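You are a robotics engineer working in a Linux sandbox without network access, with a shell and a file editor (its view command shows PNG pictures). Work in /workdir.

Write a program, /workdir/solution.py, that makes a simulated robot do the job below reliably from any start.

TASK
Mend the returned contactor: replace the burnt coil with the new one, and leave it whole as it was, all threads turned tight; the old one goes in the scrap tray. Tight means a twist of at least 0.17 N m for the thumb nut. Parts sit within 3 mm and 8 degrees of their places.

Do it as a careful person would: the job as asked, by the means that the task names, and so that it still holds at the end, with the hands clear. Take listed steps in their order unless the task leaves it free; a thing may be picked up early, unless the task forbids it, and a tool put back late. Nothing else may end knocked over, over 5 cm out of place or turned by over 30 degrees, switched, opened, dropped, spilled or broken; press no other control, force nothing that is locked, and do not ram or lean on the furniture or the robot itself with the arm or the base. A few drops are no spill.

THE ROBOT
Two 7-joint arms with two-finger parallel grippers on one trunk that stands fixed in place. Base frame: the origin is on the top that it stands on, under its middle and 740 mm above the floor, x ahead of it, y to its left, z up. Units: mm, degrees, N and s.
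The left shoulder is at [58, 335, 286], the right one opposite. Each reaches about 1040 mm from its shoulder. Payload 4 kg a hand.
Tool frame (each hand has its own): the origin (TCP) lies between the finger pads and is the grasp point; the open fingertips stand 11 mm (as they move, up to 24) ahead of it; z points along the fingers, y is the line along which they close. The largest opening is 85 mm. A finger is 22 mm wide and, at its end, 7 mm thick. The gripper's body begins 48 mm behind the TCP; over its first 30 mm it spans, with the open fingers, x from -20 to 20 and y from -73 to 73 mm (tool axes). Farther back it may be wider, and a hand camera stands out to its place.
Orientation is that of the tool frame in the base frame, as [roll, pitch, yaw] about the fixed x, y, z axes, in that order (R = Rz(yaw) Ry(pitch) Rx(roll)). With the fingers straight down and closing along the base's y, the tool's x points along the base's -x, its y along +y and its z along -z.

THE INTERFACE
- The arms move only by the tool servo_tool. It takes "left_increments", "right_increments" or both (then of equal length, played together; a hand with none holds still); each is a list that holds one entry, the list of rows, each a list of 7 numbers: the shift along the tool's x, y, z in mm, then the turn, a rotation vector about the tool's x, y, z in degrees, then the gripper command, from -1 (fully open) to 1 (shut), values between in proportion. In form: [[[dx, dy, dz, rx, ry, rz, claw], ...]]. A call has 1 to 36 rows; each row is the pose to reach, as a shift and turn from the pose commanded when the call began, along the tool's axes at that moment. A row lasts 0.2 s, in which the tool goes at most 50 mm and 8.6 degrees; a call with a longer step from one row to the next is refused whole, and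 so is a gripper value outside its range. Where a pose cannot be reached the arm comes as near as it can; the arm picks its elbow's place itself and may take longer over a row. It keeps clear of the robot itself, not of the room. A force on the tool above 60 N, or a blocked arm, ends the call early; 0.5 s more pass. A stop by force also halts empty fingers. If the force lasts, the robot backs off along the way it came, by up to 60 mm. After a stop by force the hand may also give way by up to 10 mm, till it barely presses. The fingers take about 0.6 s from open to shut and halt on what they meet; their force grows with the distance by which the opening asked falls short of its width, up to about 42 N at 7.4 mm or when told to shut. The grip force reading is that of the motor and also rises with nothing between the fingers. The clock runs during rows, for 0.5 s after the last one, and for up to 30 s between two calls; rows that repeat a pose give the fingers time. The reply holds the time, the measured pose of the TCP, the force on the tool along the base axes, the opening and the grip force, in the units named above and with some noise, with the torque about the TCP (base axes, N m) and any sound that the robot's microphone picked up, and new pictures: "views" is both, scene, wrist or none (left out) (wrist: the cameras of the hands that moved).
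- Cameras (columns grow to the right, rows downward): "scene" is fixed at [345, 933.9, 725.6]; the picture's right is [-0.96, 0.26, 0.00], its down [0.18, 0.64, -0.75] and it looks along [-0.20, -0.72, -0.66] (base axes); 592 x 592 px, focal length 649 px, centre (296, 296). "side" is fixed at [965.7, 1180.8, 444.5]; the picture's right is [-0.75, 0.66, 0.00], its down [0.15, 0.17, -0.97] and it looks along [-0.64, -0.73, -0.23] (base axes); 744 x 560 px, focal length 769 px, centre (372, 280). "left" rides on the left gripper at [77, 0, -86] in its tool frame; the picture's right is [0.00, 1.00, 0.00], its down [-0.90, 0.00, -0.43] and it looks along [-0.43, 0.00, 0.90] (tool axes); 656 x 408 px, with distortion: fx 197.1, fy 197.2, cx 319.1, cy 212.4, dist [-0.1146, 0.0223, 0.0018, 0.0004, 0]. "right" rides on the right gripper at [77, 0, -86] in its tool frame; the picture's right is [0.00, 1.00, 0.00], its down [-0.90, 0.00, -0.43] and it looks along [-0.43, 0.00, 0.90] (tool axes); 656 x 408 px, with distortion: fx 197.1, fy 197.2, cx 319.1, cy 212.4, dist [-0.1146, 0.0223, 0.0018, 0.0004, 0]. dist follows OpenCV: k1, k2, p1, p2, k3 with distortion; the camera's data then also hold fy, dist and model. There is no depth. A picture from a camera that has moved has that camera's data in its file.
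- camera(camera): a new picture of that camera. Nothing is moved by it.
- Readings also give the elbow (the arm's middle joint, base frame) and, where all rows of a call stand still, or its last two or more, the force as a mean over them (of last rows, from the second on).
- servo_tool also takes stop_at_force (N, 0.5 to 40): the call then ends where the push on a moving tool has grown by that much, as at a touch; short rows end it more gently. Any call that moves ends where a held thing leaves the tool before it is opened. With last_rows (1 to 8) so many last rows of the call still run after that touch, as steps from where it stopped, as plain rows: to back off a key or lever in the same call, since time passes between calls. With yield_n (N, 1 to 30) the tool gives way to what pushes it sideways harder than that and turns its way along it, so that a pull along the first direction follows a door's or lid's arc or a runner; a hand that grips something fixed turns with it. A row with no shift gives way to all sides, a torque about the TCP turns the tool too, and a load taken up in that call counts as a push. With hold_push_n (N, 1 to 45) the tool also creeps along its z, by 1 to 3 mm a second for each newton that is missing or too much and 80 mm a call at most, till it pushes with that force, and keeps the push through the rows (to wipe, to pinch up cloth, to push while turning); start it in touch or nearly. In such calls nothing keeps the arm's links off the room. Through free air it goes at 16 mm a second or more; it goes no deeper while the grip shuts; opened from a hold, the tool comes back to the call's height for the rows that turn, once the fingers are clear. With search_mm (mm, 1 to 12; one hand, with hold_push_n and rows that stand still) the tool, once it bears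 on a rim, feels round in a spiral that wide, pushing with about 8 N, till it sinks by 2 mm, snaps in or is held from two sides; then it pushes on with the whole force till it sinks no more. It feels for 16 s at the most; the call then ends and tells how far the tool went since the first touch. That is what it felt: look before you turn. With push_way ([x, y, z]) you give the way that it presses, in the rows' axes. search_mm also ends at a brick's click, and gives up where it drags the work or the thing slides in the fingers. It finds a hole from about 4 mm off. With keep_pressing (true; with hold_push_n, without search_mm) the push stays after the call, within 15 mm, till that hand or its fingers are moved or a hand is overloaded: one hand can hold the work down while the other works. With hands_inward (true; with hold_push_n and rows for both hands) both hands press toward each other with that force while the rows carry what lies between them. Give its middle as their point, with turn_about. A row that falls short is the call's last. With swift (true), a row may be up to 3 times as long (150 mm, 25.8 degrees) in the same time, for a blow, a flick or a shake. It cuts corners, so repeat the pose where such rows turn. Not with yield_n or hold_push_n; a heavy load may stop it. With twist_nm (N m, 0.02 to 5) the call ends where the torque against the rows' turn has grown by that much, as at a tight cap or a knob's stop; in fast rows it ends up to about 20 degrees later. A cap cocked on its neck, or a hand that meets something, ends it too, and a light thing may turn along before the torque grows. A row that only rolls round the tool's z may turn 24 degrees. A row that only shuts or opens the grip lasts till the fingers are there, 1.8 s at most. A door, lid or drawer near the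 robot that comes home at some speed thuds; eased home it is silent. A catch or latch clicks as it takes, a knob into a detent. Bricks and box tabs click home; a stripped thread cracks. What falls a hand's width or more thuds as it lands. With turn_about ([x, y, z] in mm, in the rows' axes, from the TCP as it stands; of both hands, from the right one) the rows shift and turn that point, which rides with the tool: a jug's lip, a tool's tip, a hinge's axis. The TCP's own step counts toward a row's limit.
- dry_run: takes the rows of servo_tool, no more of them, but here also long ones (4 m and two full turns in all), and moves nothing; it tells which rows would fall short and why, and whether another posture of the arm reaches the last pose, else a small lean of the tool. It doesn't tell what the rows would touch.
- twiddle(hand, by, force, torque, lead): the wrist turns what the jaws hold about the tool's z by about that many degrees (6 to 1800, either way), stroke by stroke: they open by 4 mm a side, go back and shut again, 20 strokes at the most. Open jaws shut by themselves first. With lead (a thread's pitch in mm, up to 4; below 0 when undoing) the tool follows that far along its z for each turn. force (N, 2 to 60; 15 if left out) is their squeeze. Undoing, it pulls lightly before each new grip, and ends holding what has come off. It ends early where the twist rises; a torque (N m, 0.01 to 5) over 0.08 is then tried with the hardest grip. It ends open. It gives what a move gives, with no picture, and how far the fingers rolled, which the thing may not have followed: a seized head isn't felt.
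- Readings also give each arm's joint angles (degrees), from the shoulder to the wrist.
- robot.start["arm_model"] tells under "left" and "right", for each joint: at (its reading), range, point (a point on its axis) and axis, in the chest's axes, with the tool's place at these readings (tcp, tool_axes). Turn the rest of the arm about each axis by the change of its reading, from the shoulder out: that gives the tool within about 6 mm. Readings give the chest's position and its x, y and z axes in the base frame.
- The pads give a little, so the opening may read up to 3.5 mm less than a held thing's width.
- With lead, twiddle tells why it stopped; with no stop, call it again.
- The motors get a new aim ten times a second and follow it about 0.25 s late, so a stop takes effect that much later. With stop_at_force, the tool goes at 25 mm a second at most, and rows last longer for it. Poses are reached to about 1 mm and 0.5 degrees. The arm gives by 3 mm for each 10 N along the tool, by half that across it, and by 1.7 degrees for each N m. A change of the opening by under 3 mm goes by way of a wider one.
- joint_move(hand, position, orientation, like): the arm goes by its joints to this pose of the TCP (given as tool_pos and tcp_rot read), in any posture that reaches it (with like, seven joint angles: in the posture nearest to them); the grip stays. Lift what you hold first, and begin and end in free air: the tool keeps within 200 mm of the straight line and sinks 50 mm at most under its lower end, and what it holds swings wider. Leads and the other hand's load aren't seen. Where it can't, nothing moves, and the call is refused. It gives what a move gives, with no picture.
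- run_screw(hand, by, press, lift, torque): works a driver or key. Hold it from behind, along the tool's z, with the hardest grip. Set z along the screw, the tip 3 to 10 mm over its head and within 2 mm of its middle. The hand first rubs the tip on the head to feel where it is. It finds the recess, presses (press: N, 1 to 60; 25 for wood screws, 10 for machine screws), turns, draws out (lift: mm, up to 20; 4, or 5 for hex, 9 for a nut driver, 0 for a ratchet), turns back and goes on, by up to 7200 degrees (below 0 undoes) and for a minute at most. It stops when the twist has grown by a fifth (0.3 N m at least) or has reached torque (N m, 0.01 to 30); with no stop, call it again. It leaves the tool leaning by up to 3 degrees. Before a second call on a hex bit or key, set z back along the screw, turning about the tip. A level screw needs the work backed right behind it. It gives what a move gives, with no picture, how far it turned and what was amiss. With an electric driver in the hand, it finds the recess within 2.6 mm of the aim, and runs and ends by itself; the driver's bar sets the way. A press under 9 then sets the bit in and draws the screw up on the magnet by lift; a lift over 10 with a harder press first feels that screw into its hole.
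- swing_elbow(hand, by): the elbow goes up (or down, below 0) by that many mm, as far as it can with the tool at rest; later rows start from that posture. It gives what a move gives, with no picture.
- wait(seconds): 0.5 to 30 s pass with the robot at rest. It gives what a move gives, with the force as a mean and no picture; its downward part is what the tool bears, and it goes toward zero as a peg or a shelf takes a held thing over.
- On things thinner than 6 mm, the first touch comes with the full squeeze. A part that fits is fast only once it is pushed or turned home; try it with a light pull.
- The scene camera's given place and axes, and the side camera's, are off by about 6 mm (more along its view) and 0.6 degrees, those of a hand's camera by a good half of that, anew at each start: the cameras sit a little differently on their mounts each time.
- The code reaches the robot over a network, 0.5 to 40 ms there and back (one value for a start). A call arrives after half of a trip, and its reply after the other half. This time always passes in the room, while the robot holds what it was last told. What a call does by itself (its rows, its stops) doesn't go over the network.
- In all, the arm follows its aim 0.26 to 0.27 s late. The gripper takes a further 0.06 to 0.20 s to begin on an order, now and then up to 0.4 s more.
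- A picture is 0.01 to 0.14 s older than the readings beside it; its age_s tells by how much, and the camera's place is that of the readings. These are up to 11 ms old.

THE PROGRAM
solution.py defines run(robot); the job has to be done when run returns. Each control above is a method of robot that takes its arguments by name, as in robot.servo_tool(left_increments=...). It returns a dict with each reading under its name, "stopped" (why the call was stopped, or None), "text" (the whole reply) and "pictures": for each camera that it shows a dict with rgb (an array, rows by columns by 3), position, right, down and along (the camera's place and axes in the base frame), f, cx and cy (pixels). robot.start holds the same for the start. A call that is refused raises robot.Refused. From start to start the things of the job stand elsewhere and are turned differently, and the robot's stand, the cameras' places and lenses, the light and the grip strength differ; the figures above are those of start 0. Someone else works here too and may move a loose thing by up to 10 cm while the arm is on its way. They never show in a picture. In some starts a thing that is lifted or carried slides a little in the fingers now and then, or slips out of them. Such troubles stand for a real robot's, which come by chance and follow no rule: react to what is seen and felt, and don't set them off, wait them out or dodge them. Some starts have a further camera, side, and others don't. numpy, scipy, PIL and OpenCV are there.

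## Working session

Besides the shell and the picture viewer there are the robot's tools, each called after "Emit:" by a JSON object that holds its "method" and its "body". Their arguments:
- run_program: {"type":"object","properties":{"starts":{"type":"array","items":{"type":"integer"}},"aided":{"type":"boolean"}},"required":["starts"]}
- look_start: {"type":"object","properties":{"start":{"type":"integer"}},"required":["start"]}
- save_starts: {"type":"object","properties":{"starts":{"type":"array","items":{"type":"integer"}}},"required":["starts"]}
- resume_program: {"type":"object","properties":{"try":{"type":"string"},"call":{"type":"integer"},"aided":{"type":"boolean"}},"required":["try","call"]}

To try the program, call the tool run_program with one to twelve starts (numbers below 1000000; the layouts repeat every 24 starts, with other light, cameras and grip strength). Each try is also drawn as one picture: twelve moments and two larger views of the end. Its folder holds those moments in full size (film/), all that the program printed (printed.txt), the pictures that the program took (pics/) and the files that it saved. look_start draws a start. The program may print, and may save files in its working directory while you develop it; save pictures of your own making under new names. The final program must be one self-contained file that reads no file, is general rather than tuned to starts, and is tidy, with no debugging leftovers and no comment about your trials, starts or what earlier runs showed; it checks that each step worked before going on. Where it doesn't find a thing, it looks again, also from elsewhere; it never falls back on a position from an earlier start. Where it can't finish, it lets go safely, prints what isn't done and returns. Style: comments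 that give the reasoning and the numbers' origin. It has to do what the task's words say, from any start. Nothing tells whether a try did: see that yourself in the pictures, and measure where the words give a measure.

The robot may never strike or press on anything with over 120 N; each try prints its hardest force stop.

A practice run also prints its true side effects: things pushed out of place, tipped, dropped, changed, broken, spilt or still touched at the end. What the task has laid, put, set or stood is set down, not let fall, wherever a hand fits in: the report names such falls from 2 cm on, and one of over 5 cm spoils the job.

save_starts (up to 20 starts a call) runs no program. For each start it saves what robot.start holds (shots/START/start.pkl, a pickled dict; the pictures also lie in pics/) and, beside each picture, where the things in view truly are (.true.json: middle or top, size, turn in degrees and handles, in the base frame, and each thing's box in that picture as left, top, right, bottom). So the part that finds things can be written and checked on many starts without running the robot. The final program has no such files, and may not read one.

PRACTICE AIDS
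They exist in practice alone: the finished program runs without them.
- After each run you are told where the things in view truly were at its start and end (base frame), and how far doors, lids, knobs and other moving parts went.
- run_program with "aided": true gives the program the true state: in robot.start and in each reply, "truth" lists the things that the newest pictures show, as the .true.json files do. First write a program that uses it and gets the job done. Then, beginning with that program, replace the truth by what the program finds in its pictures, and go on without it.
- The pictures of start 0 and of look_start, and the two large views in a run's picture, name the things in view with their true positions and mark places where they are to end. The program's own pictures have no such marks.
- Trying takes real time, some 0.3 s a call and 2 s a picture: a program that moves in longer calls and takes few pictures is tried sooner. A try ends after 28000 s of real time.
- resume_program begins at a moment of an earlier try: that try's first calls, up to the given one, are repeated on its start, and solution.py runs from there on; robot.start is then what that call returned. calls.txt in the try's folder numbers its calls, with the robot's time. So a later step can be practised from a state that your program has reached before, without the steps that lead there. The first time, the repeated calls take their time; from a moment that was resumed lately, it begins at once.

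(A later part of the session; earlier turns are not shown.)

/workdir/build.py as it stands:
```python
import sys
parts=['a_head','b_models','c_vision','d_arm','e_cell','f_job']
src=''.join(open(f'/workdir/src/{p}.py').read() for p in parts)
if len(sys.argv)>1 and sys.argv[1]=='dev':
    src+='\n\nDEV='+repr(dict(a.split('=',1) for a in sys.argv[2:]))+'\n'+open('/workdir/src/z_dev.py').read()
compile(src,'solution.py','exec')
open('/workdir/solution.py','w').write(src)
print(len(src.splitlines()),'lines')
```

```bash
cd /workdir; cat src/a_head.py src/b_models.py
```

```text
"""Changes the burnt coil of a contactor.

The order is the leaflet's: thumb nuts, head, armature and burnt coil come out, then the new coil,
armature, head and nuts go in, and the nuts are turned tight.

Things are found by fitting box-and-disc models of them to the pictures of the hand cameras.
Every pick and place is planned from what is seen then, for either arm, with stops on the bench
where a part has to be handed over or set upright. Each step is checked by sight or by feel; one
that fails raises Mishap, and is tried again after a fresh look.
"""

import contextlib
import copy
import functools
import heapq
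import itertools
import re
from collections import Counter, namedtuple

import cv2
import numpy as np
from scipy.spatial import ConvexHull
from scipy.spatial.transform import Rotation

# ---------------------------------------------------------------------------
# Geometry. Millimetres and degrees throughout; a pose is a 4x4 matrix.
# ---------------------------------------------------------------------------

X, Y, Z = np.eye(3)


def norm(v):
    return np.linalg.norm(v, axis=-1)


def unit(v):
    v = np.asarray(v, float)
    return v / (norm(v)[..., None] + 1e-12)


def wrap(angle):
    return (angle + 180.0) % 360.0 - 180.0


def angle_between(a, b):
    return np.degrees(np.arccos(np.clip(np.sum(unit(a) * unit(b), axis=-1), -1, 1)))


def bearing(v):
    return np.degrees(np.arctan2(v[..., 1], v[..., 0]))


def rot(vector):
    return cv2.Rodrigues(np.radians(np.asarray(vector, float)))[0]


def rotvec(R):
    return Rotation.from_matrix(R).as_rotvec(degrees=True)


def swing(a, b):
    """The shortest rotation that takes the direction a to b."""
    axis = np.cross(a, b)
    if norm(axis) < 1e-9:
        axis = np.cross(a, X if abs(a[0]) < 0.9 else Y)
    return rot(unit(axis) * angle_between(a, b))


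def frame(place=(0, 0, 0), R=None):
    T = np.eye(4)
    T[:3, 3] = place
    if R is not None:
        T[:3, :3] = R
    return T


def inv(T):
    return frame(-T[:3, :3].T @ T[:3, 3], T[:3, :3].T)


def apply(T, points):
    return np.asarray(points, float) @ T[:3, :3].T + T[:3, 3]


def shifted(T, shift):
    return frame(shift) @ T


def turned(T, vector, about):
    R = rot(vector)
    return frame(about - R @ about, R) @ T


def part_of(T, share):
    return frame(T[:3, 3] * share, rot(rotvec(T[:3, :3]) * share))


def tilt_of(T):
    return angle_between(T[:3, 2], Z)


# ---------------------------------------------------------------------------
# What the things look like: boxes and discs of a few materials.
# ---------------------------------------------------------------------------

# Mean and spread of each material's colour, measured against the bench top:
# log brightness, red minus green, yellow minus blue (see View.colour).
COLOURS = {
    'bench': ((0.02, 0.00, 0.00), (0.17, 0.015, 0.022)),
    'shade': ((-0.45, 0.00, 0.00), (0.30, 0.020, 0.030)),
    'grey': ((-0.08, 0.00, 0.00), (0.28, 0.015, 0.022)),
    'white': ((0.05, 0.01, 0.00), (0.25, 0.020, 0.028)),
    'metal': ((-0.25, 0.00, 0.00), (0.35, 0.018, 0.025)),
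    'print': ((-0.45, 0.00, 0.00), (0.40, 0.030, 0.040)),
    'steel': ((-0.70, -0.02, -0.06), (0.40, 0.022, 0.032)),
    'slate': ((-0.45, -0.03, -0.08), (0.30, 0.018, 0.030)),
    'black': ((-1.35, 0.00, 0.00), (0.40, 0.035, 0.045)),
    'soot': ((-1.40, 0.08, 0.07), (0.35, 0.060, 0.060)),
    'hole': ((-1.10, 0.15, 0.20), (0.50, 0.200, 0.250)),
    'brass': ((-0.20, 0.18, 0.50), (0.40, 0.050, 0.120)),
    'yellow': ((-0.25, 0.12, 0.52), (0.30, 0.050, 0.160)),
    'copper': ((-0.70, 0.45, 0.42), (0.35, 0.150, 0.130)),
    'brown': ((-0.80, 0.27, 0.22), (0.35, 0.090, 0.080)),
    'red': ((-0.70, 0.80, 0.42), (0.42, 0.230, 0.130)),
    'blue': ((-0.50, -0.27, -0.56), (0.22, 0.070, 0.110)),
}
MATERIALS = list(COLOURS)
MEAN, SPREAD = (np.array([COLOURS[m][k] for m in MATERIALS], np.float32) for k in (0, 1))
CORNERS = np.array(list(itertools.product((-1, 1), repeat=3)), float)


def box(material, x, y, z, mirror=''):
    """Ranges are (from, to), or a full width about zero. Mirrored copies by axis name."""
    lo, hi = np.array([(-r / 2, r / 2) if np.isscalar(r) else r for r in (x, y, z)], float).T
    signs = itertools.product(*[(1, -1) if axis in mirror else (1,) for axis in 'xyz'])
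    return [(material, False, (lo + hi) / 2 * s, (hi - lo) / 2) for s in signs]


def disc(material, x, y, diameter, z, mirror=''):
    r = diameter / 2
    return [(material, True, mid, half)
            for _, _, mid, half in box(material, (x - r, x + r), (y - r, y + r), z, mirror)]


class Shape:
    def __init__(self, *groups):
        self.solids = [solid for group in groups for solid in group]
        self.material = np.array([MATERIALS.index(s[0]) for s in self.solids])
        self.round, self.mid, self.half = (np.array([s[k] for s in self.solids]) for k in (1, 2, 3))
        turn = np.radians(np.arange(0, 360, 15))
        rims = np.vstack([np.c_[np.cos(turn), np.sin(turn), np.full(len(turn), z)] for z in (-1, 1)])
        points = np.vstack([mid + half * (rims if is_round else CORNERS)
                            for _, is_round, mid, half in self.solids])
        self.hull = points[ConvexHull(points).vertices]
        self.centre = (points.min(0) + points.max(0)) / 2
        self.size = np.ptp(points, axis=0)
        self.radius = norm(points - self.centre).max()
        self.balance = np.average(self.mid, axis=0, weights=self.half.prod(1))    # about its centre of mass

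    def at(self, place):
        """The solids, moved, to build a larger shape from."""
        return [(m, is_round, mid + place, half) for m, is_round, mid, half in self.solids]

    def cast(self, eye, rays):
        """For each ray: the distance to the surface, the solid, and the axis of the face met."""
        o = (np.asarray(eye).reshape(1, -1, 3) - self.mid[:, None]).astype(np.float32)
        d = np.where(np.abs(rays) < 1e-7, 1e-7, rays).astype(np.float32)
        half = self.half.astype(np.float32)
        near, far = [], []
        for k in range(3):
            middle, width = -o[..., k] / d[:, k], half[:, k, None] / np.abs(d[:, k])
            near.append(middle - width)
            far.append(middle + width)
        for i in np.flatnonzero(self.round):
            a = d[:, 0] ** 2 + d[:, 1] ** 2
            middle = -(o[i, :, 0] * d[:, 0] + o[i, :, 1] * d[:, 1]) / a
            miss = (o[i, :, 0] * d[:, 1] - o[i, :, 1] * d[:, 0]) ** 2 / a
            chord = (half[i, 0] ** 2 - miss) / a
            width = np.sign(chord) * np.sqrt(np.abs(chord))
            near[0][i] = near[1][i] = middle - width
            far[0][i] = far[1][i] = middle + width
        enter = np.maximum(np.maximum(near[0], near[1]), near[2])
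        leave = np.minimum(np.minimum(far[0], far[1]), far[2])
        enter[(enter > leave) | (enter < 0)] = np.inf
        solid, ray = enter.argmin(0), np.arange(len(d))
        return enter[solid, ray], solid, np.argmax([n[solid, ray] for n in near], axis=0)

    def outline(self, eye, spacing):
        """Points on all edges, with their directions and solids. Some will be hidden."""
        parts = []

        def line(i, mid, half):
            n = int(2 * norm(half) / spacing + 0.3)
            t = (2 * np.arange(n) + 1)[:, None] / max(n, 1) - 1
            parts.append(np.c_[mid + 0.9 * t * half, np.tile(unit(half), (n, 1)), np.full(n, i)])

        for i, (_, is_round, mid, half) in enumerate(self.solids):
            facing = np.where(eye > mid, 1.0, -1.0)
            # A printed patch has no thickness to speak of: only its near face counts.
            ends = [(facing[k],) if half[k] < 0.3 else (-1, 1) for k in range(3)]
            if is_round:
                turn = np.linspace(0, 2 * np.pi, max(6, int(2 * np.pi * half[0] / spacing)), endpoint=False)
                out = np.c_[np.cos(turn), np.sin(turn), 0 * turn]
                for end in ends[2]:
                    parts.append(np.c_[mid + (out + end * Z) * half, np.cross(Z, out), np.full(len(out), i)])
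                toward = (eye - mid) * (1, 1, 0)
                aside = np.degrees(np.arccos(min(1.0, half[0] / (norm(toward) + 1e-9))))
                for side in (-1, 1):
                    line(i, mid + half[0] * rot(side * aside * Z) @ unit(toward), half * Z)
            else:
                for k in range(3):
                    for corner in itertools.product(*[(0,) if j == k else ends[j] for j in range(3)]):
                        line(i, mid + half * corner, half * np.eye(3)[k])
        table = np.vstack(parts)
        return table[:, :3], table[:, 3:6], table[:, 6].astype(int)

    def distance(self, points):
        """From points in the shape's frame to its surface; below zero inside."""
        d = np.abs(points[..., None, :] - self.mid)
        gap = d - self.half
        gap[..., self.round, 0] = norm(d[..., self.round, :2]) - self.half[self.round, 0]
        gap[..., self.round, 1] = -np.inf
        return (norm(np.maximum(gap, 0)) + np.minimum(gap.max(-1), 0)).min(-1)


def coil(flange, winding, terminal, *label):
    return Shape(box(flange, 36, 42, (0, 3)), box(winding, 34, 40, (3, 28)), box(flange, 36, 42, (28, 31)),
                 box('hole', 15.2, 15.2, (-0.05, 31.05)), box(terminal, 27, (-24, -20), (20, 30)), *label)


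# Measured in close pictures. Each part's origin is the middle of its underside, x runs along
# the contactor, and -y is its front, where the jig's label asks for the coil's terminals.
JIG = Shape(box('slate', 160, 110, (0, 10)), box('yellow', 84, (-53, -42), (10, 10.4)),
            box('metal', 88, (29, 37.5), (10, 17), 'y'), box('metal', (44.7, 53.5), 56, (10, 17), 'x'))
HOUSING = Shape(box('black', 88, 56, (10, 15)), box('black', (27, 44), 56, (15, 56), 'x'),
                box('black', (27, 40.4), 49, (56, 63), 'x'), disc('metal', 34, 0, 6, (63, 114), 'x'),
                box('yellow', 42, (-27.5, -23), (15, 20)), box('steel', 51.4, 14, (15, 25)),
                box('steel', 13, 14, (25, 45)), box('steel', (19.5, 25.7), 14, (25, 45), 'x'))
NEW_COIL = coil('white', 'copper', 'yellow', box('grey', 27, (-20.2, -20), (5, 20)))
BURNT_COIL = coil('brown', 'soot', 'brown')
ARMATURE = Shape(box('steel', 51.4, 14, (19.5, 27)), box('steel', (19.5, 25.7), 14, (0, 19.5), 'x'),
                 box('steel', 13, 14, (0, 19.5)), disc('print', 0, 0, 24, (6.5, 19.5)),
                 box('red', 17, 45.6, (27, 32)), box('red', 10.2, 39.6, (32, 42.2)))
HEAD = Shape(box('grey', 88, 56, (38, 46)), box('grey', 88, (25, 28), (0, 38), 'y'),
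             box('grey', (41, 44), 50, (0, 38), 'x'), box('shade', 82, 50, (1, 38)),
             box('red', 10, 18, (46, 46.2)), disc('hole', 34, 0, 7.5, (46, 46.05), 'x'),
             box('brass', (15, 29), (27.9, 28.05), (20.5, 34), 'xy'), box('brass', 14, (27.9, 28.05), (20.5, 34), 'y'),
             box('hole', (17.7, 26.3), (28, 28.1), (22, 30), 'xy'), box('hole', 8.6, (28, 28.1), (22, 30), 'y'),
             box('print', 46, (27.9, 28.05), (3, 15), 'y'))
NUT = Shape(disc('brass', 0, 0, 14, (0, 6)), disc('brass', 0, 0, 24.7, (6, 17)),
            disc('hole', 0, 0, 6.4, (-0.05, 17.05)))
TRAY = Shape(box('red', 150, 120, (0, 4)), box('red', 150, (56, 60), (4, 30), 'y'),
             box('red', (71, 75), 112, (4, 30), 'x'))
BOARD = Shape(box('blue', 120, 130, (0, 8)))
# The leaflet leans back on a stand. Its frame lies in the sheet; the patches are its drawings.
LEAFLET = Shape(box('white', 420, (0, 297), (-3, 0)), box('grey', (56, 189), (24, 108), (0, 0.1)),
                disc('brass', 73, 66, 37, (0, 0.2)), disc('brass', 171, 66, 37, (0, 0.2)),
                box('red', (114.5, 129.5), (52, 80), (0, 0.2)), box('black', (-72, 17), (20, 62), (0, 0.1)),
                disc('brass', -54, 119, 21, (0, 0.2)), disc('brass', -6, 101, 21, (0, 0.2)),
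                disc('brass', -120, 127, 23, (0, 0.2)), box('black', (-194, -120), (155, 195), (0, 0.1)))
LEAFLET_PANEL = Shape(LEAFLET.solids[1:5])
LEAFLET_LEAN = rot(62 * X)
LEAFLET_STAND = Shape(box('grey', 420, (70, 200), (0, 125)), box('grey', 420, (135, 200), (125, 250)))
# The bench stands in a corner, with another one at its right. Plain walls give a camera nothing
# to hold on to, so the arms keep within these bounds round the jig, which include all of the work.
BOUNDS = Shape(box('grey', 3000, (535, 700), (0, 1500)), box('grey', (-950, -775), 3000, (0, 1500)),
               box('grey', (1080, 1250), 3000, (0, 400)))
# The pads of the open gripper in the tool frame, as a calibrated hand camera shows them.
PADS = Shape(box('print', (-11.8, 12), (43.5, 49.1), (-26.5, 11.6), 'y'))


def fingertip(opening):
    """How far the fingertips stand ahead of the TCP: they swing on links 57 mm long."""
    return min(24.0, np.sqrt(57.15 ** 2 - (opening / 2 - 5.1) ** 2) - 32.2)


def finger_shape(opening):
    """The gripper as its own camera sees it, a little too large, to tell what it hides."""
    inner, tip = opening / 2, fingertip(opening)
    return Shape(box('black', 25, (inner - 1, inner + 9), (tip - 45, tip + 1.5), 'y'),
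                 box('black', 24, (inner + 9, inner + 18), (tip - 45, tip - 4), 'y'),
                 box('black', 42, (0.6 * inner - 2, inner + 40), (-70, tip - 38), 'y'),
                 box('black', 50, 170, (-110, -46)))


class Thing:
    def __init__(self, name, shape, pose=None):
        self.name, self.shape, self.pose = name, shape, pose

    @property
    def centre(self):
        return apply(self.pose, self.shape.centre)
```

```bash
cd /workdir; cat src/c_vision.py
```

```text
# ---------------------------------------------------------------------------
# Seeing: the models are laid over the pictures and moved till they match.
# ---------------------------------------------------------------------------

def sample(image, uv):
    flat = np.asarray(uv, np.float32).reshape(-1, 2)
    table = np.resize(flat, (len(flat) // 512 + 1, 512, 2))    # remap takes no very long rows
    values = cv2.remap(image, table, None, cv2.INTER_LINEAR, borderMode=cv2.BORDER_REPLICATE)
    return values.reshape(-1, 3)[:len(flat)].reshape(*uv.shape[:-1], 3)


def colour_of(tone):
    """Brightness and two hues of pixels, such that shading changes only the first."""
    r, g, b = np.moveaxis(tone, -1, 0)
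    light = (r + g + b) / 3
    return np.stack([np.log(light + 0.08), (r - g) / (light + 0.15), ((r + g) / 2 - b) / (light + 0.15)], -1)


def likelihood(colour, material):
    """Log density of a colour on a material, with long tails for glints and blurred edges."""
    off = np.sum(((colour - MEAN[material]) / SPREAD[material]) ** 2, axis=-1)
    return -4.5 * np.log1p(off / 6) - np.log(SPREAD[material]).sum(-1)


def evidence(colour, material, behind):
    """How much better a colour fits the material than whatever would be seen without it."""
    ground = np.maximum(likelihood(colour, MATERIALS.index('bench')), likelihood(colour, MATERIALS.index('shade')) - 1)
    ground = np.maximum(ground - np.where(behind == 0, 0, 2), likelihood(colour, behind))
    gain = likelihood(colour, material) - np.maximum(ground, 0)
    # A pale part on the pale bench tells nothing either way, so a small loss counts as none.
    return np.clip(gain - np.clip(gain, -1.5, 0), -3, 3) / 3


class Camera:
    """The correction to a camera's given place, in its own axes, and how well that is known."""

    def __init__(self):
        self.mount = np.eye(4)
        self.stiffness = np.diag(1 / np.square((3, 3, 6, 0.35, 0.35, 0.35)))    # the stated errors


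class View:
    def __init__(self, picture, camera, near=()):
        self.camera, self.near = camera, list(near)
        u, _, vt = np.linalg.svd(np.column_stack([picture['right'], picture['down'], picture['along']]))
        self.given = frame(picture['position'], u @ vt)
        self.focal = np.array([picture['f'], picture.get('fy', picture['f'])])
        self.middle = np.array([picture['cx'], picture['cy']]) - 0.5
        self.dist = np.array(picture.get('dist', np.zeros(5)), float)
        rgb = np.asarray(picture['rgb'], np.float32)
        # Most of the brighter half of a picture is bench: that sets white balance and exposure.
        pixels = rgb[::6, ::6].reshape(-1, 3)
        light = pixels.min(1)
        self.tone = rgb / np.maximum(np.median(pixels[light >= np.median(light)], axis=0), 1)

    @property
    def pose(self):
        return self.given @ self.camera.mount

    @property
    def eye(self):
        return self.pose[:3, 3]

    def project(self, points):
        """Pixel coordinates, and whether they lie in the picture."""
        local = apply(inv(self.pose), points)
        x, y = np.moveaxis(local[..., :2] / np.maximum(local[..., 2:], 1), -1, 0)
        k1, k2, p1, p2, k3 = self.dist
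        r2 = np.minimum(x * x + y * y, 9)
        radial = 1 + r2 * (k1 + r2 * (k2 + r2 * k3))
        uv = self.middle + self.focal * np.stack([x * radial + 2 * p1 * x * y + p2 * (r2 + 2 * x * x),
                                                  y * radial + 2 * p2 * x * y + p1 * (r2 + 2 * y * y)], -1)
        inside = (uv > 2).all(-1) & (uv < np.array(self.tone.shape[1::-1]) - 3).all(-1)
        return uv, inside & (local[..., 2] > 20) & (r2 < 4)

    def pixel(self, point):
        """The width of a pixel at that point, in mm."""
        return norm(point - self.eye) / self.focal[0]

    def grid(self, centre, step, count):
        """A square of points around centre, facing the camera, and its two directions."""
        across = swing(Z, unit(centre - self.eye))[:, :2].T
        ticks = np.arange(-count, count + 1) * step
        return centre + np.stack(np.meshgrid(ticks, ticks), -1) @ across, across

    def trace(self, things, points, robot=True):
        """What is seen toward the points: distance, index of the thing, material, face number.

        The robot's own parts count as things past the end of the list."""
        rays = unit(points.reshape(-1, 3) - self.eye)
        depth = np.full(len(rays), np.inf)
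        owner, material, face = np.full(len(rays), -1), np.zeros(len(rays), int), np.zeros(len(rays))
        for index, thing in enumerate([*things, *self.near * robot]):
            shape, toward = thing.shape, thing.centre - self.eye
            some = np.flatnonzero(rays @ toward > np.sqrt(max(0, toward @ toward - shape.radius ** 2)) - 1)
            if not len(some):
                continue
            eye, local = apply(inv(thing.pose), self.eye), rays[some] @ thing.pose[:3, :3]
            far, solid, axis = shape.cast(eye, local)
            nearer = far < depth[some]
            some, far, solid, axis, local = some[nearer], far[nearer], solid[nearer], axis[nearer], local[nearer]
            level = (eye + local * far[:, None])[np.arange(len(far)), axis]
            level = np.where(shape.round[solid] & (axis < 2), solid, level)
            depth[some], owner[some], material[some] = far, index, shape.material[solid]
            face[some] = 1e5 * (index + 1) + 1e3 * (4 * material[some] + axis) + level
        return [a.reshape(points.shape[:-1]) for a in (depth, owner, material, face)]


def match_edges(view, thing, others, reach):
    """Looks for each visible edge of the model within reach pixels of where it should be.

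    Returns the points, the directions across the edges, the offsets found along these (mm),
    the width of a pixel there, and how clear each edge was (0 to 1)."""
    spacing = max(3 * view.pixel(thing.centre), thing.shape.radius / 16)
    points, along, _ = thing.shape.outline(apply(inv(thing.pose), view.eye), spacing)
    points, along = apply(thing.pose, points), along @ thing.pose[:3, :3].T
    across = np.cross(unit(points - view.eye), along)
    keep = view.project(points)[1] & (norm(across) > 0.3)
    points, along, across = points[keep], along[keep], unit(across[keep])
    pixel = view.pixel(points)
    aside = across * pixel[:, None]
    depth, owner, material, face = view.trace([thing, *others], points + np.multiply.outer([-0.7, 0, 0.7], aside))
    keep = ((depth[1] > norm(points - view.eye) - 0.8) & (np.abs(face[0] - face[2]) > 0.5)
            & (owner == 0).any(0) & (owner <= len(others)).all(0))
    points, along, across, pixel, aside = (a[keep] for a in (points, along, across, pixel, aside))
    material = material[:, keep]

    # The profile across each edge, in half pixels, averaged over three pixels along it.
    offsets = np.arange(-2 * reach - 3, 2 * reach + 4) / 2
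    uv = view.project(points)[0]
    step, slide = view.project(points + aside)[0] - uv, unit(view.project(points + 0.1 * along)[0] - uv)
    line = uv[:, None] + offsets[:, None] * step[:, None]
    profile = np.mean([sample(view.tone, line + s * slide[:, None]) for s in (-1, 0, 1)], axis=0)
    slope = norm(profile[:, 4:] + profile[:, 3:-1] - profile[:, 1:-3] - profile[:, :-4]) / 2
    before, peak, after = slope[:, :-2], slope[:, 1:-1], slope[:, 2:]
    contrast = peak / (profile[:, 3:-3].mean(-1) + 0.2)
    clear = contrast ** 2 / (contrast ** 2 + 0.1 ** 2) * ((peak >= before) & (peak > after))
    colour = colour_of(profile)
    sides = likelihood(colour[:, :-6], material[0][:, None]) + likelihood(colour[:, 6:], material[2][:, None])
    merit = (np.log(clear + 1e-3) + 0.5 * np.log(contrast + 1e-3) + 0.15 * sides
             - (offsets[3:-3] / reach) ** 2)
    best = np.arange(len(points)), merit.argmax(1)
    bend = np.minimum(before[best] - 2 * peak[best] + after[best], -1e-6)
    found = offsets[3:-3][best[1]] + np.clip((before[best] - after[best]) / bend, -1, 1) / 4
    return points, across, found * pixel, pixel, clear[best]


# How far a pose may be off (mm and degrees), by the way a thing is supported.
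LEVEL = (10, 10, 0.01, 0.01, 0.01, 10)
FREE = (6, 6, 6, 8, 8, 8)
PINCHED = (0.3, 0.3, 4, 0.4, 0.4, 0.4)    # between the pads, its weight may make it slide down
SWUNG = (3, 3, 4, 6, 6, 1)                # and it may turn about the line between them
FIXED = (0.01,) * 6


def fit(thing, views, others, spread, reaches=(6, 4, 3, 2, 2), calibrate=0.0):
    """Moves the thing till its edges lie on those in the pictures (Gauss-Newton).

    With calibrate, the camera's place on its mount is solved for as well. Its value is the share
    of the knowledge gained that is kept, as errors of the model do not average out."""
    camera = views[0].camera
    stiffness, total = np.zeros((12, 12)), np.zeros(12)
    stiffness[:6, :6] = np.diag(1 / np.square(spread))
    stiffness[6:, 6:] = camera.stiffness if calibrate else 1e9 * np.eye(6)
    for reach in reaches:
        table = []
        for view in views:
            points, across, found, pixel, clear = match_edges(view, thing, others, reach)
            by_thing = np.c_[across, np.radians(np.cross(points - thing.centre, across))]
            by_eye = np.c_[across, np.radians(np.cross(points - view.eye, across))]
            by_camera = -by_eye @ np.kron(np.eye(2), view.pose[:3, :3])
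            table.append(np.c_[np.c_[by_thing, by_camera, found] / pixel[:, None], clear])
        rows, offsets, weights = np.split(np.vstack(table), [12, 13], axis=1)
        step = np.zeros(12)
        for width in reach * np.array([1, 0.6, 0.4, 0.3, 0.25]):
            weighted = (rows * weights / (1 + ((offsets - rows @ step[:, None]) / width) ** 2)).T
            normal = weighted @ rows + stiffness
            step = np.linalg.solve(normal, weighted @ offsets[:, 0] - stiffness @ total)
        total += step
        thing.pose = shifted(turned(thing.pose, step[3:6], thing.centre), step[:3])
        if calibrate:
            camera.mount = camera.mount @ frame(step[6:9], rot(step[9:]))
    if calibrate:
        camera.stiffness += calibrate * (np.linalg.inv(np.linalg.inv(normal)[6:, 6:]) - camera.stiffness)


def agreement(thing, views, others):
    """The share of the model's edges that the pictures show, and the mean evidence of its colours."""
    edges, colours = [np.zeros(10)], [np.zeros(10)]    # a thing hardly in view is not well seen
    for view in views:
        _, _, found, pixel, clear = match_edges(view, thing, others, 2)
        edges.append(clear * np.exp(-0.5 * (found / pixel / 0.8) ** 2))
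        points, _ = view.grid(thing.centre, thing.shape.radius / 18, 20)
        uv, inside = view.project(points)
        _, owner, material, _ = view.trace([thing, *others], points)
        shown = inside & (owner == 0)
        if shown.any():
            behind = view.trace(others, points[shown])[2]
            colours.append(evidence(colour_of(sample(view.tone, uv[shown])), material[shown], behind))
    return np.concatenate(edges).mean(), np.concatenate(colours).mean()


def grain(image):
    """The direction of the edges in a small picture, as a doubled angle times their clearness."""
    gx, gy = (cv2.Sobel(image, cv2.CV_32F, *d) / 4 for d in ((1, 0), (0, 1)))
    xx, yy, xy = ((a * b).sum(-1) for a, b in ((gx, gx), (gy, gy), (gx, gy)))
    floor = (0.15 * (image.mean(-1) + 0.2)) ** 2
    return cv2.GaussianBlur(np.stack([xx - yy, 2 * xy], -1) / (xx + yy + floor)[..., None], (0, 0), 0.7)


def smoothed(view, centre, step):
    return cv2.GaussianBlur(view.tone, (0, 0), max(0.3, 0.4 * step / view.pixel(centre)))


def template_scores(shape, attitudes, view, others, centre, step, size, margin):
    """Slides a small drawing of the shape in each attitude over the picture around centre."""
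    points, across = view.grid(centre, step, size + margin)
    uv, inside = view.project(points)
    depth, owner, behind, _ = view.trace(others, points)
    shown = inside & (depth > norm(centre - view.eye) - 0.5 * shape.radius) & (owner < len(others))
    tone = sample(smoothed(view, centre, step), uv)
    materials = np.unique(shape.material)
    layers = np.dstack([*(evidence(colour_of(tone), m, behind) for m in materials), grain(tone)]) * shown[..., None]
    side = 2 * size + 1
    patches = np.lib.stride_tricks.sliding_window_view(layers.astype(np.float32), (side, side), (0, 1))
    patches = patches.reshape((2 * margin + 1) ** 2, -1)

    rays = unit(view.grid(centre, step, size)[0].reshape(-1, 3) - view.eye)
    paint = np.random.default_rng(0).random((3 * len(MATERIALS) + 1, 3), np.float32)
    drawings = []
    for R in attitudes:
        far, solid, axis = shape.cast((view.eye - centre) @ R + shape.centre, rays @ R)
        material = np.where(np.isfinite(far), shape.material[solid], -1).reshape(side, side)
        edges = grain(paint[np.where(material < 0, -1, 3 * material + axis.reshape(side, side))])
        # Edges are scaled so that a busy drawing has no advantage over a plain one.
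        edges *= 2 * size / (np.sqrt((edges ** 2).sum()) + 1e-6)
        drawings.append(np.concatenate([material == materials[:, None, None], np.moveaxis(edges, -1, 0)]).ravel())
    return (patches @ np.array(drawings, np.float32).T).reshape(2 * margin + 1, 2 * margin + 1, -1), across


def propose(shape, attitudes, views, others, centre, radius, supports, count):
    """The best few poses of a shape that rests at one of the heights in supports near centre."""
    size = 15
    step = shape.radius / (size - 1)
    ticks = np.arange(-radius, radius + 1, step)
    drops = np.round([-((shape.hull - shape.centre) @ R[2]).min() for R in attitudes], 1)
    ground = np.array(list(itertools.product(centre[0] + ticks, centre[1] + ticks, supports)))
    centre = ground.mean(0) + drops.mean() * Z
    margin = min(22, int(np.abs([ground + drop * Z - centre for drop in (drops.min(), drops.max())]).max() / step) + 2)
    tables = [(view.eye, *template_scores(shape, attitudes, view, others, centre, step, size, margin))
              for view in views if view.project(centre)[1]]
    best, places = np.zeros(len(attitudes)), np.zeros((len(attitudes), 3))
    for drop in set(drops):    # attitudes that put the centre at the same height are looked up together
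        some = np.flatnonzero(drops == drop)
        total = np.zeros((len(ground), len(some)), np.float32)
        for eye, scores, across in tables:
            rays, toward = ground + drop * Z - eye, centre - eye
            on_grid = (rays * (toward @ toward / (rays @ toward))[:, None] - toward) @ across.T
            cell = np.clip(np.rint(on_grid / step).astype(int) + margin, 0, 2 * margin)
            total += scores[..., some][cell[:, 1], cell[:, 0]]
        best[some], places[some] = total.max(0), ground[total.argmax(0)] + drop * Z
    poses = []
    for a in np.argsort(-best):
        R = attitudes[a]
        if len(poses) < count and all(norm(rotvec(R.T @ pose[:3, :3])) > 25 for pose in poses):
            poses.append(frame(places[a] - R @ shape.centre, R))
    return poses, best.max() / size ** 2


def seeds(telltales, size, height, views, others, centre, radius):
    """Places where unexplained patches of the telltale colours show, the strongest first."""
    step = max(4.0, size / 6)
    ticks = np.arange(-radius, radius + 1, step)
    points = np.stack([*np.meshgrid(centre[0] + ticks, centre[1] + ticks), np.full((len(ticks),) * 2, height)], -1)
    votes, voters = 0, 1
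    for view in views:
        uv, inside = view.project(points)
        _, owner, behind, _ = view.trace(others, points, robot=False)
        colour = colour_of(sample(view.tone, uv))
        # What belongs to a known thing is no news, and neither is the blur along its rim.
        ground = cv2.dilate(behind.astype(np.uint8), np.ones((5, 5)))    # strong colours come last in the list
        signs = [weight * evidence(colour, MATERIALS.index(m), ground) * ~grown(behind == MATERIALS.index(m), 2)
                 for m, weight in telltales.items()]
        drawn_on = [i for i, other in enumerate(others) if other.shape in (LEAFLET, LEAFLET_STAND)]
        shown = inside & ~grown(np.isin(owner, drawn_on), 2)
        # The robot's model is a little too large. Where it stands, only warm colours are sure not to be its own.
        robot = grown(view.trace([], points)[1] >= 0, 2)
        sign = np.maximum(np.max(signs, axis=0), 0) * shown * (~robot | (colour[..., 1:].max(-1) > 0.25))
        shown &= ~robot
        # A patch much larger than the thing is something else.
        patch = cv2.GaussianBlur(sign, (0, 0), 0.35 * size / step) - cv2.GaussianBlur(sign, (0, 0), 1.2 * size / step)
        # Things beyond the bench show at another place in each picture, so no one picture counts for much.
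        patch = np.maximum(patch, 0)
        votes, voters = votes + patch / (patch + 0.05), voters + cv2.GaussianBlur(1.0 * shown, (0, 0), 2)
    strength = votes / voters
    window = np.ones((int(2 * size / step) | 1,) * 2)
    peaks = (strength >= cv2.dilate(strength, window)) & (strength > 0.04)
    return points[peaks][np.argsort(-strength[peaks])]


def grown(mask, cells):
    return cv2.dilate(mask.astype(np.uint8), np.ones((2 * cells + 1,) * 2)).astype(bool)
```

```bash
cd /workdir; awk 'length>120' src/[a-f]_*.py; python3 build.py; grep -c "z_dev\|pickle\|open(\|truth" solution.py; python3 -m py_compile solution.py && cp solution.py solution_050.py
```

```text
2409 lines
0
```

Emit:
{"method": "run_program", "body": {"starts": [1212,1213,1214,1215,1216,1217,1218,1219,1220,1221,1222,1223], "aided": false}}

```text
start 1212: the program ran to its end; ended at 886 s after 392 calls; force stops 0; side effects: none; picture: runs/050_start1212/film.png
truly, at the start (base frame, mm): new coil middle [253.0, 442.0, 17.0], turned 149.0 degrees; contact head middle [329.0, 343.0, 79.0], turned -135.0 degrees; thumb nut middle [353.0, 367.0, 110.0], turned -135.0 degrees; thumb nut middle [305.0, 319.0, 110.0], turned -135.0 degrees; burnt coil middle [328.0, 344.0, 42.0], turned -135.0 degrees; scrap tray top [98.0, 117.0, 4.0], turned -120.0 degrees; coil change leaflet middle [518.0, 147.0, 133.0], turned -126.0 degrees; spare coil kit board middle [486.0, 620.0, 4.0], turned -174.0 degrees; magnet housing middle [329.0, 343.0, 62.0], turned -135.0 degrees; repair jig middle [329.0, 343.0, 9.0], turned -135.0 degrees; scrap tray middle [98.0, 117.0, 15.0], turned -120.0 degrees; yellow box middle [103.0, -110.0, 8.0], turned -134.0 degrees
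truly, at the end (base frame, mm): new coil middle [328.0, 345.0, 42.0], turned -136.0 degrees; contact head middle [330.0, 343.0, 79.0], turned -136.0 degrees; thumb nut middle [353.0, 367.0, 110.0], turned 88.0 degrees; thumb nut middle [305.0, 319.0, 110.0], turned 93.0 degrees; burnt coil middle [98.0, 118.0, 21.0], turned 105.0 degrees; scrap tray top [98.0, 117.0, 4.0], turned -120.0 degrees; magnet housing middle [329.0, 343.0, 62.0], turned -136.0 degrees; repair jig middle [329.0, 343.0, 9.0], turned -135.0 degrees; coil change leaflet middle [518.0, 147.0, 133.0], turned -126.0 degrees; spare coil kit board middle [486.0, 620.0, 4.0], turned -174.0 degrees; scrap tray middle [98.0, 117.0, 15.0], turned -120.0 degrees
Trying again: the head is not where it was.
The contactor is mended.

start 1213: the program ran to its end; ended at 906 s after 407 calls; force stops 0; side effects: none; picture: runs/050_start1213/film.png
truly, at the start (base frame, mm): new coil middle [154.0, 465.0, 25.0], turned -54.0 degrees; contact head middle [140.0, 175.0, 79.0], turned -90.0 degrees; thumb nut middle [140.0, 209.0, 110.0], turned -90.0 degrees; thumb nut middle [140.0, 141.0, 110.0], turned -90.0 degrees; burnt coil middle [138.0, 175.0, 42.0], turned -90.0 degrees; scrap tray top [73.0, -166.0, 4.0], turned -105.0 degrees; coil change leaflet middle [438.0, 133.0, 133.0], turned -76.0 degrees; magnet housing middle [140.0, 175.0, 62.0], turned -90.0 degrees; repair jig middle [140.0, 175.0, 9.0], turned -90.0 degrees; spare coil kit board middle [118.0, 481.0, 4.0], turned -96.0 degrees
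truly, at the end (base frame, mm): new coil middle [138.0, 176.0, 42.0], turned -91.0 degrees; contact head middle [140.0, 175.0, 79.0], turned -91.0 degrees; thumb nut middle [140.0, 209.0, 110.0], turned 140.0 degrees; thumb nut middle [140.0, 141.0, 110.0], turned 123.0 degrees; burnt coil middle [75.0, -163.0, 21.0], turned -122.0 degrees; scrap tray top [73.0, -166.0, 4.0], turned -105.0 degrees; magnet housing middle [140.0, 175.0, 62.0], turned -91.0 degrees; repair jig middle [140.0, 175.0, 9.0], turned -90.0 degrees; coil change leaflet middle [438.0, 133.0, 133.0], turned -76.0 degrees; spare coil kit board middle [118.0, 481.0, 4.0], turned -96.0 degrees; scrap tray middle [73.0, -166.0, 15.0], turned -105.0 degrees
The contactor is mended.

start 1214: the program ran to its end; ended at 1137 s after 513 calls; force stops 0; side effects: none; picture: runs/050_start1214/film.png
truly, at the start (base frame, mm): new coil middle [53.0, -121.0, 23.0], turned 75.0 degrees; contact head middle [110.0, 175.0, 79.0], turned 90.0 degrees; thumb nut middle [110.0, 141.0, 110.0], turned 90.0 degrees; thumb nut middle [110.0, 209.0, 110.0], turned 90.0 degrees; burnt coil middle [112.0, 175.0, 42.0], turned 90.0 degrees; scrap tray top [188.0, 475.0, 4.0], turned 58.0 degrees; magnet housing middle [110.0, 175.0, 62.0], turned 90.0 degrees; repair jig middle [110.0, 175.0, 9.0], turned 90.0 degrees; spare coil kit board middle [128.0, -124.0, 4.0], turned 75.0 degrees; scrap tray middle [188.0, 475.0, 15.0], turned 58.0 degrees
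truly, at the end (base frame, mm): new coil middle [112.0, 175.0, 42.0], turned 90.0 degrees; contact head middle [110.0, 174.0, 79.0], turned 89.0 degrees; thumb nut middle [110.0, 141.0, 110.0], turned -37.0 degrees; thumb nut middle [110.0, 209.0, 110.0], turned -52.0 degrees; burnt coil middle [182.0, 458.0, 21.0], turned -60.0 degrees; scrap tray top [188.0, 475.0, 4.0], turned 58.0 degrees; magnet housing middle [110.0, 175.0, 62.0], turned 89.0 degrees; repair jig middle [110.0, 175.0, 9.0], turned 90.0 degrees; coil change leaflet middle [-191.0, 136.0, 133.0], turned 86.0 degrees; spare coil kit board middle [128.0, -124.0, 4.0], turned 75.0 degrees; yellow box middle [-50.0, 655.0, 8.0], turned 91.0 degrees; scrap tray middle [188.0, 475.0, 15.0], turned 58.0 degrees
Trying again: the new coil is not where it was.
Trying again: the head slipped out of the fingers.
Trying again: the head slipped out of the fingers.
The contactor is mended.

start 1215: the program ran to its end; ended at 838 s after 385 calls; force stops 0; side effects: none; picture: runs/050_start1215/film.png
truly, at the start (base frame, mm): new coil middle [426.0, 550.0, 17.0], turned 84.0 degrees; contact head middle [364.0, 378.0, 79.0], turned -135.0 degrees; thumb nut middle [388.0, 402.0, 110.0], turned -135.0 degrees; thumb nut middle [340.0, 354.0, 110.0], turned -135.0 degrees; burnt coil middle [363.0, 379.0, 42.0], turned -135.0 degrees; scrap tray top [103.0, 145.0, 4.0], turned -110.0 degrees; coil change leaflet middle [481.0, 171.0, 133.0], turned -142.0 degrees; spare coil kit board middle [570.0, 649.0, 4.0], turned -116.0 degrees; magnet housing middle [364.0, 378.0, 62.0], turned -135.0 degrees; repair jig middle [364.0, 378.0, 9.0], turned -135.0 degrees; yellow box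 middle [138.0, -74.0, 8.0], turned -134.0 degrees; scrap tray middle [103.0, 145.0, 15.0], turned -110.0 degrees
truly, at the end (base frame, mm): new coil middle [363.0, 379.0, 42.0], turned -136.0 degrees; contact head middle [364.0, 378.0, 79.0], turned -136.0 degrees; thumb nut middle [388.0, 402.0, 110.0], turned 95.0 degrees; thumb nut middle [340.0, 354.0, 110.0], turned 155.0 degrees; burnt coil middle [105.0, 140.0, 21.0], turned 104.0 degrees; scrap tray top [103.0, 145.0, 4.0], turned -110.0 degrees; magnet housing middle [364.0, 378.0, 62.0], turned -136.0 degrees; repair jig middle [364.0, 378.0, 9.0], turned -135.0 degrees; coil change leaflet middle [481.0, 171.0, 133.0], turned -142.0 degrees; spare coil kit board middle [570.0, 649.0, 4.0], turned -116.0 degrees; scrap tray middle [103.0, 145.0, 15.0], turned -110.0 degrees
The contactor is mended.

start 1216: the program ran to its end; ended at 1042 s after 481 calls; force stops 0; side effects: none; picture: runs/050_start1216/film.png
truly, at the start (base frame, mm): new coil middle [221.0, 403.0, 17.0], turned 37.0 degrees; contact head middle [140.0, 175.0, 79.0], turned -90.0 degrees; thumb nut middle [140.0, 209.0, 110.0], turned -90.0 degrees; thumb nut middle [140.0, 141.0, 110.0], turned -90.0 degrees; burnt coil middle [138.0, 175.0, 42.0], turned -90.0 degrees; scrap tray top [70.0, -148.0, 4.0], turned -107.0 degrees; coil change leaflet middle [397.0, 96.0, 133.0], turned -78.0 degrees; magnet housing middle [140.0, 175.0, 62.0], turned -90.0 degrees; repair jig middle [140.0, 175.0, 9.0], turned -90.0 degrees
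truly, at the end (base frame, mm): new coil middle [138.0, 175.0, 42.0], turned -90.0 degrees; contact head middle [140.0, 175.0, 79.0], turned -90.0 degrees; thumb nut middle [140.0, 209.0, 110.0], turned 106.0 degrees; thumb nut middle [140.0, 141.0, 110.0], turned 129.0 degrees; burnt coil middle [75.0, -132.0, 21.0], turned -122.0 degrees; scrap tray top [70.0, -148.0, 4.0], turned -107.0 degrees; magnet housing middle [140.0, 175.0, 62.0], turned -90.0 degrees; repair jig middle [140.0, 175.0, 9.0], turned -90.0 degrees; coil change leaflet middle [397.0, 96.0, 133.0], turned -78.0 degrees; spare coil kit board middle [65.0, 466.0, 4.0], turned -96.0 degrees; scrap tray middle [70.0, -148.0, 15.0], turned -107.0 degrees
Trying again: the place for the head is not clear.
Trying again: the new coil slipped out of the fingers.
Trying again: the new coil slipped out of the fingers.
Trying again: the new coil slipped out of the fingers.
The contactor is mended.

start 1217: the program ran to its end; ended at 854 s after 387 calls; force stops 0; side effects: none; picture: runs/050_start1217/film.png
truly, at the start (base frame, mm): new coil middle [508.0, 543.0, 25.0], turned 143.0 degrees; contact head middle [294.0, 378.0, 79.0], turned -135.0 degrees; thumb nut middle [318.0, 402.0, 110.0], turned -135.0 degrees; thumb nut middle [269.0, 354.0, 110.0], turned -135.0 degrees; burnt coil middle [292.0, 379.0, 42.0], turned -135.0 degrees; scrap tray top [57.0, 149.0, 4.0], turned -132.0 degrees; magnet housing middle [294.0, 378.0, 62.0], turned -135.0 degrees; repair jig middle [294.0, 378.0, 9.0], turned -135.0 degrees; coil change leaflet middle [503.0, 168.0, 133.0], turned -129.0 degrees; spare coil kit board middle [476.0, 587.0, 4.0], turned -132.0 degrees
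truly, at the end (base frame, mm): new coil middle [291.0, 380.0, 42.0], turned -136.0 degrees; contact head middle [293.0, 378.0, 79.0], turned -135.0 degrees; thumb nut middle [317.0, 402.0, 110.0], turned 158.0 degrees; thumb nut middle [269.0, 355.0, 110.0], turned 87.0 degrees; burnt coil middle [64.0, 119.0, 21.0], turned 135.0 degrees; scrap tray top [57.0, 149.0, 4.0], turned -132.0 degrees; magnet housing middle [293.0, 378.0, 62.0], turned -136.0 degrees; repair jig middle [293.0, 378.0, 9.0], turned -135.0 degrees; coil change leaflet middle [503.0, 168.0, 133.0], turned -129.0 degrees; spare coil kit board middle [476.0, 587.0, 4.0], turned -132.0 degrees; scrap tray middle [57.0, 149.0, 15.0], turned -132.0 degrees; yellow box middle [67.0, -74.0, 8.0], turned -134.0 degrees
The contactor is mended.

start 1218: the program ran to its end; ended at 973 s after 417 calls; force stops 0; side effects: none; picture: runs/050_start1218/film.png
truly, at the start (base frame, mm): new coil middle [87.0, -91.0, 25.0], turned 64.0 degrees; contact head middle [10.0, 175.0, 79.0], turned 90.0 degrees; thumb nut middle [10.0, 141.0, 110.0], turned 90.0 degrees; thumb nut middle [10.0, 209.0, 110.0], turned 90.0 degrees; burnt coil middle [12.0, 175.0, 42.0], turned 90.0 degrees; scrap tray top [40.0, 490.0, 4.0], turned 96.0 degrees
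truly, at the end (base frame, mm): new coil middle [12.0, 175.0, 42.0], turned 89.0 degrees; contact head middle [10.0, 174.0, 79.0], turned 90.0 degrees; thumb nut middle [10.0, 141.0, 110.0], turned -10.0 degrees; thumb nut middle [11.0, 209.0, 110.0], turned -158.0 degrees; burnt coil middle [38.0, 505.0, 21.0], turned -180.0 degrees; scrap tray top [40.0, 490.0, 4.0], turned 96.0 degrees; magnet housing middle [10.0, 175.0, 62.0], turned 89.0 degrees; repair jig middle [10.0, 175.0, 9.0], turned 90.0 degrees; coil change leaflet middle [-261.0, 281.0, 133.0], turned 86.0 degrees; spare coil kit board middle [57.0, -141.0, 4.0], turned 116.0 degrees; scrap tray middle [40.0, 490.0, 15.0], turned 96.0 degrees
Trying again: the left arm fell short of a pose.
The contactor is mended.

start 1219: the program ran to its end; ended at 825 s after 383 calls; force stops 0; side effects: none; picture: runs/050_start1219/film.png
truly, at the start (base frame, mm): new coil middle [495.0, 596.0, 23.0], turned -10.0 degrees; contact head middle [364.0, 378.0, 79.0], turned -135.0 degrees; thumb nut middle [388.0, 402.0, 110.0], turned -135.0 degrees; thumb nut middle [340.0, 354.0, 110.0], turned -135.0 degrees; burnt coil middle [363.0, 379.0, 42.0], turned -135.0 degrees; scrap tray top [96.0, 163.0, 4.0], turned -127.0 degrees; magnet housing middle [364.0, 378.0, 62.0], turned -135.0 degrees; repair jig middle [364.0, 378.0, 9.0], turned -135.0 degrees; spare coil kit board middle [547.0, 541.0, 4.0], turned -132.0 degrees; coil change leaflet middle [600.0, 198.0, 133.0], turned -135.0 degrees; yellow box middle [138.0, -74.0, 8.0], turned -134.0 degrees
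truly, at the end (base frame, mm): new coil middle [363.0, 380.0, 42.0], turned -135.0 degrees; contact head middle [365.0, 378.0, 79.0], turned -135.0 degrees; thumb nut middle [388.0, 402.0, 110.0], turned 176.0 degrees; thumb nut middle [340.0, 354.0, 110.0], turned 170.0 degrees; burnt coil middle [86.0, 148.0, 21.0], turned 107.0 degrees; scrap tray top [96.0, 163.0, 4.0], turned -127.0 degrees; magnet housing middle [364.0, 378.0, 62.0], turned -135.0 degrees; repair jig middle [364.0, 378.0, 9.0], turned -135.0 degrees; spare coil kit board middle [547.0, 541.0, 4.0], turned -132.0 degrees; coil change leaflet middle [600.0, 198.0, 133.0], turned -135.0 degrees; scrap tray middle [96.0, 163.0, 15.0], turned -127.0 degrees
The contactor is mended.

start 1220: the program ran to its end; ended at 849 s after 371 calls; force stops 0; side effects: none; picture: runs/050_start1220/film.png
truly, at the start (base frame, mm): new coil middle [353.0, 291.0, 17.0], turned -52.0 degrees; contact head middle [294.0, 378.0, 79.0], turned -135.0 degrees; thumb nut middle [318.0, 402.0, 110.0], turned -135.0 degrees; thumb nut middle [269.0, 354.0, 110.0], turned -135.0 degrees; burnt coil middle [292.0, 379.0, 42.0], turned -135.0 degrees; scrap tray top [81.0, 169.0, 4.0], turned -135.0 degrees; spare coil kit board middle [447.0, 551.0, 4.0], turned -107.0 degrees; coil change leaflet middle [440.0, 156.0, 133.0], turned -129.0 degrees; magnet housing middle [294.0, 378.0, 62.0], turned -135.0 degrees; repair jig middle [294.0, 378.0, 9.0], turned -135.0 degrees
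truly, at the end (base frame, mm): new coil middle [292.0, 379.0, 42.0], turned -136.0 degrees; contact head middle [293.0, 378.0, 79.0], turned -136.0 degrees; thumb nut middle [317.0, 402.0, 110.0], turned 99.0 degrees; thumb nut middle [269.0, 354.0, 110.0], turned 72.0 degrees; burnt coil middle [81.0, 164.0, 21.0], turned 105.0 degrees; scrap tray top [81.0, 169.0, 4.0], turned -135.0 degrees; magnet housing middle [293.0, 378.0, 62.0], turned -136.0 degrees; repair jig middle [293.0, 378.0, 9.0], turned -135.0 degrees; spare coil kit board middle [447.0, 551.0, 4.0], turned -107.0 degrees; coil change leaflet middle [440.0, 156.0, 133.0], turned -129.0 degrees; scrap tray middle [81.0, 169.0, 15.0], turned -135.0 degrees; yellow box middle [67.0, -74.0, 8.0], turned -134.0 degrees
The contactor is mended.

start 1221: the program ran to its end; ended at 1057 s after 479 calls; force stops 0; side effects: none; picture: runs/050_start1221/film.png
truly, at the start (base frame, mm): new coil middle [153.0, 371.0, 17.0], turned -68.0 degrees; contact head middle [140.0, 175.0, 79.0], turned -90.0 degrees; thumb nut middle [140.0, 209.0, 110.0], turned -90.0 degrees; thumb nut middle [140.0, 141.0, 110.0], turned -90.0 degrees; burnt coil middle [138.0, 175.0, 42.0], turned -90.0 degrees; scrap tray top [92.0, -148.0, 4.0], turned -95.0 degrees; coil change leaflet middle [444.0, 202.0, 133.0], turned -82.0 degrees; magnet housing middle [140.0, 175.0, 62.0], turned -90.0 degrees; repair jig middle [140.0, 175.0, 9.0], turned -90.0 degrees; scrap tray middle [92.0, -148.0, 15.0], turned -95.0 degrees; spare coil kit board middle [63.0, 505.0, 4.0], turned -86.0 degrees
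truly, at the end (base frame, mm): new coil middle [138.0, 175.0, 42.0], turned -91.0 degrees; sprung armature middle [139.0, 175.0, 70.0], turned -91.0 degrees; contact head middle [140.0, 175.0, 79.0], turned -91.0 degrees; thumb nut middle [140.0, 209.0, 110.0], turned 112.0 degrees; thumb nut middle [139.0, 141.0, 110.0], turned 172.0 degrees; burnt coil middle [95.0, -129.0, 21.0], turned -121.0 degrees; scrap tray top [92.0, -148.0, 4.0], turned -95.0 degrees; magnet housing middle [140.0, 175.0, 62.0], turned -91.0 degrees; repair jig middle [140.0, 175.0, 9.0], turned -90.0 degrees; coil change leaflet middle [444.0, 202.0, 133.0], turned -82.0 degrees; spare coil kit board middle [63.0, 505.0, 4.0], turned -86.0 degrees; scrap tray middle [92.0, -148.0, 15.0], turned -95.0 degrees
Trying again: the armature is not where it was.
Trying again: the head slipped out of the fingers.
Trying again: the thumb nut is not where it was.
The contactor is mended.

start 1222: the program ran to its end; ended at 955 s after 408 calls; force stops 0; side effects: none; picture: runs/050_start1222/film.png
truly, at the start (base frame, mm): new coil middle [248.0, 491.0, 17.0], turned -117.0 degrees; contact head middle [140.0, 175.0, 79.0], turned -90.0 degrees; thumb nut middle [140.0, 209.0, 110.0], turned -90.0 degrees; thumb nut middle [140.0, 141.0, 110.0], turned -90.0 degrees; burnt coil middle [138.0, 175.0, 42.0], turned -90.0 degrees; scrap tray top [70.0, -173.0, 4.0], turned -114.0 degrees; coil change leaflet middle [366.0, 76.0, 133.0], turned -76.0 degrees; magnet housing middle [140.0, 175.0, 62.0], turned -90.0 degrees; repair jig middle [140.0, 175.0, 9.0], turned -90.0 degrees; yellow box middle [300.0, -305.0, 8.0], turned -89.0 degrees
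truly, at the end (base frame, mm): new coil middle [138.0, 175.0, 42.0], turned -91.0 degrees; sprung armature middle [140.0, 175.0, 70.0], turned -91.0 degrees; contact head middle [140.0, 175.0, 79.0], turned -91.0 degrees; thumb nut middle [140.0, 209.0, 110.0], turned 141.0 degrees; thumb nut middle [140.0, 141.0, 110.0], turned -130.0 degrees; burnt coil middle [73.0, -168.0, 21.0], turned -121.0 degrees; scrap tray top [70.0, -173.0, 4.0], turned -114.0 degrees; magnet housing middle [140.0, 175.0, 62.0], turned -91.0 degrees; repair jig middle [140.0, 175.0, 9.0], turned -90.0 degrees; coil change leaflet middle [366.0, 76.0, 133.0], turned -76.0 degrees; spare coil kit board middle [56.0, 483.0, 4.0], turned -110.0 degrees
The contactor is mended.

start 1223: the program ran to its end; ended at 861 s after 388 calls; force stops 0; side effects: none; picture: runs/050_start1223/film.png
truly, at the start (base frame, mm): new coil middle [605.0, 508.0, 21.0], turned -69.0 degrees; contact head middle [364.0, 378.0, 79.0], turned -135.0 degrees; thumb nut middle [388.0, 402.0, 110.0], turned -135.0 degrees; thumb nut middle [340.0, 354.0, 110.0], turned -135.0 degrees; burnt coil middle [363.0, 379.0, 42.0], turned -135.0 degrees; scrap tray top [115.0, 125.0, 4.0], turned -125.0 degrees; coil change leaflet middle [504.0, 140.0, 133.0], turned -121.0 degrees; yellow box middle [138.0, -74.0, 8.0], turned -134.0 degrees; scrap tray middle [115.0, 125.0, 15.0], turned -125.0 degrees; magnet housing middle [364.0, 378.0, 62.0], turned -135.0 degrees
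truly, at the end (base frame, mm): new coil middle [363.0, 379.0, 42.0], turned -135.0 degrees; contact head middle [364.0, 378.0, 79.0], turned -135.0 degrees; thumb nut middle [388.0, 402.0, 110.0], turned 74.0 degrees; thumb nut middle [340.0, 354.0, 110.0], turned 102.0 degrees; burnt coil middle [116.0, 119.0, 21.0], turned 107.0 degrees; scrap tray top [115.0, 125.0, 4.0], turned -125.0 degrees; magnet housing middle [364.0, 378.0, 62.0], turned -135.0 degrees; repair jig middle [364.0, 378.0, 9.0], turned -135.0 degrees; spare coil kit board middle [531.0, 560.0, 4.0], turned -151.0 degrees; coil change leaflet middle [504.0, 140.0, 133.0], turned -121.0 degrees; yellow box middle [138.0, -74.0, 8.0], turned -134.0 degrees
The contactor is mended.
```

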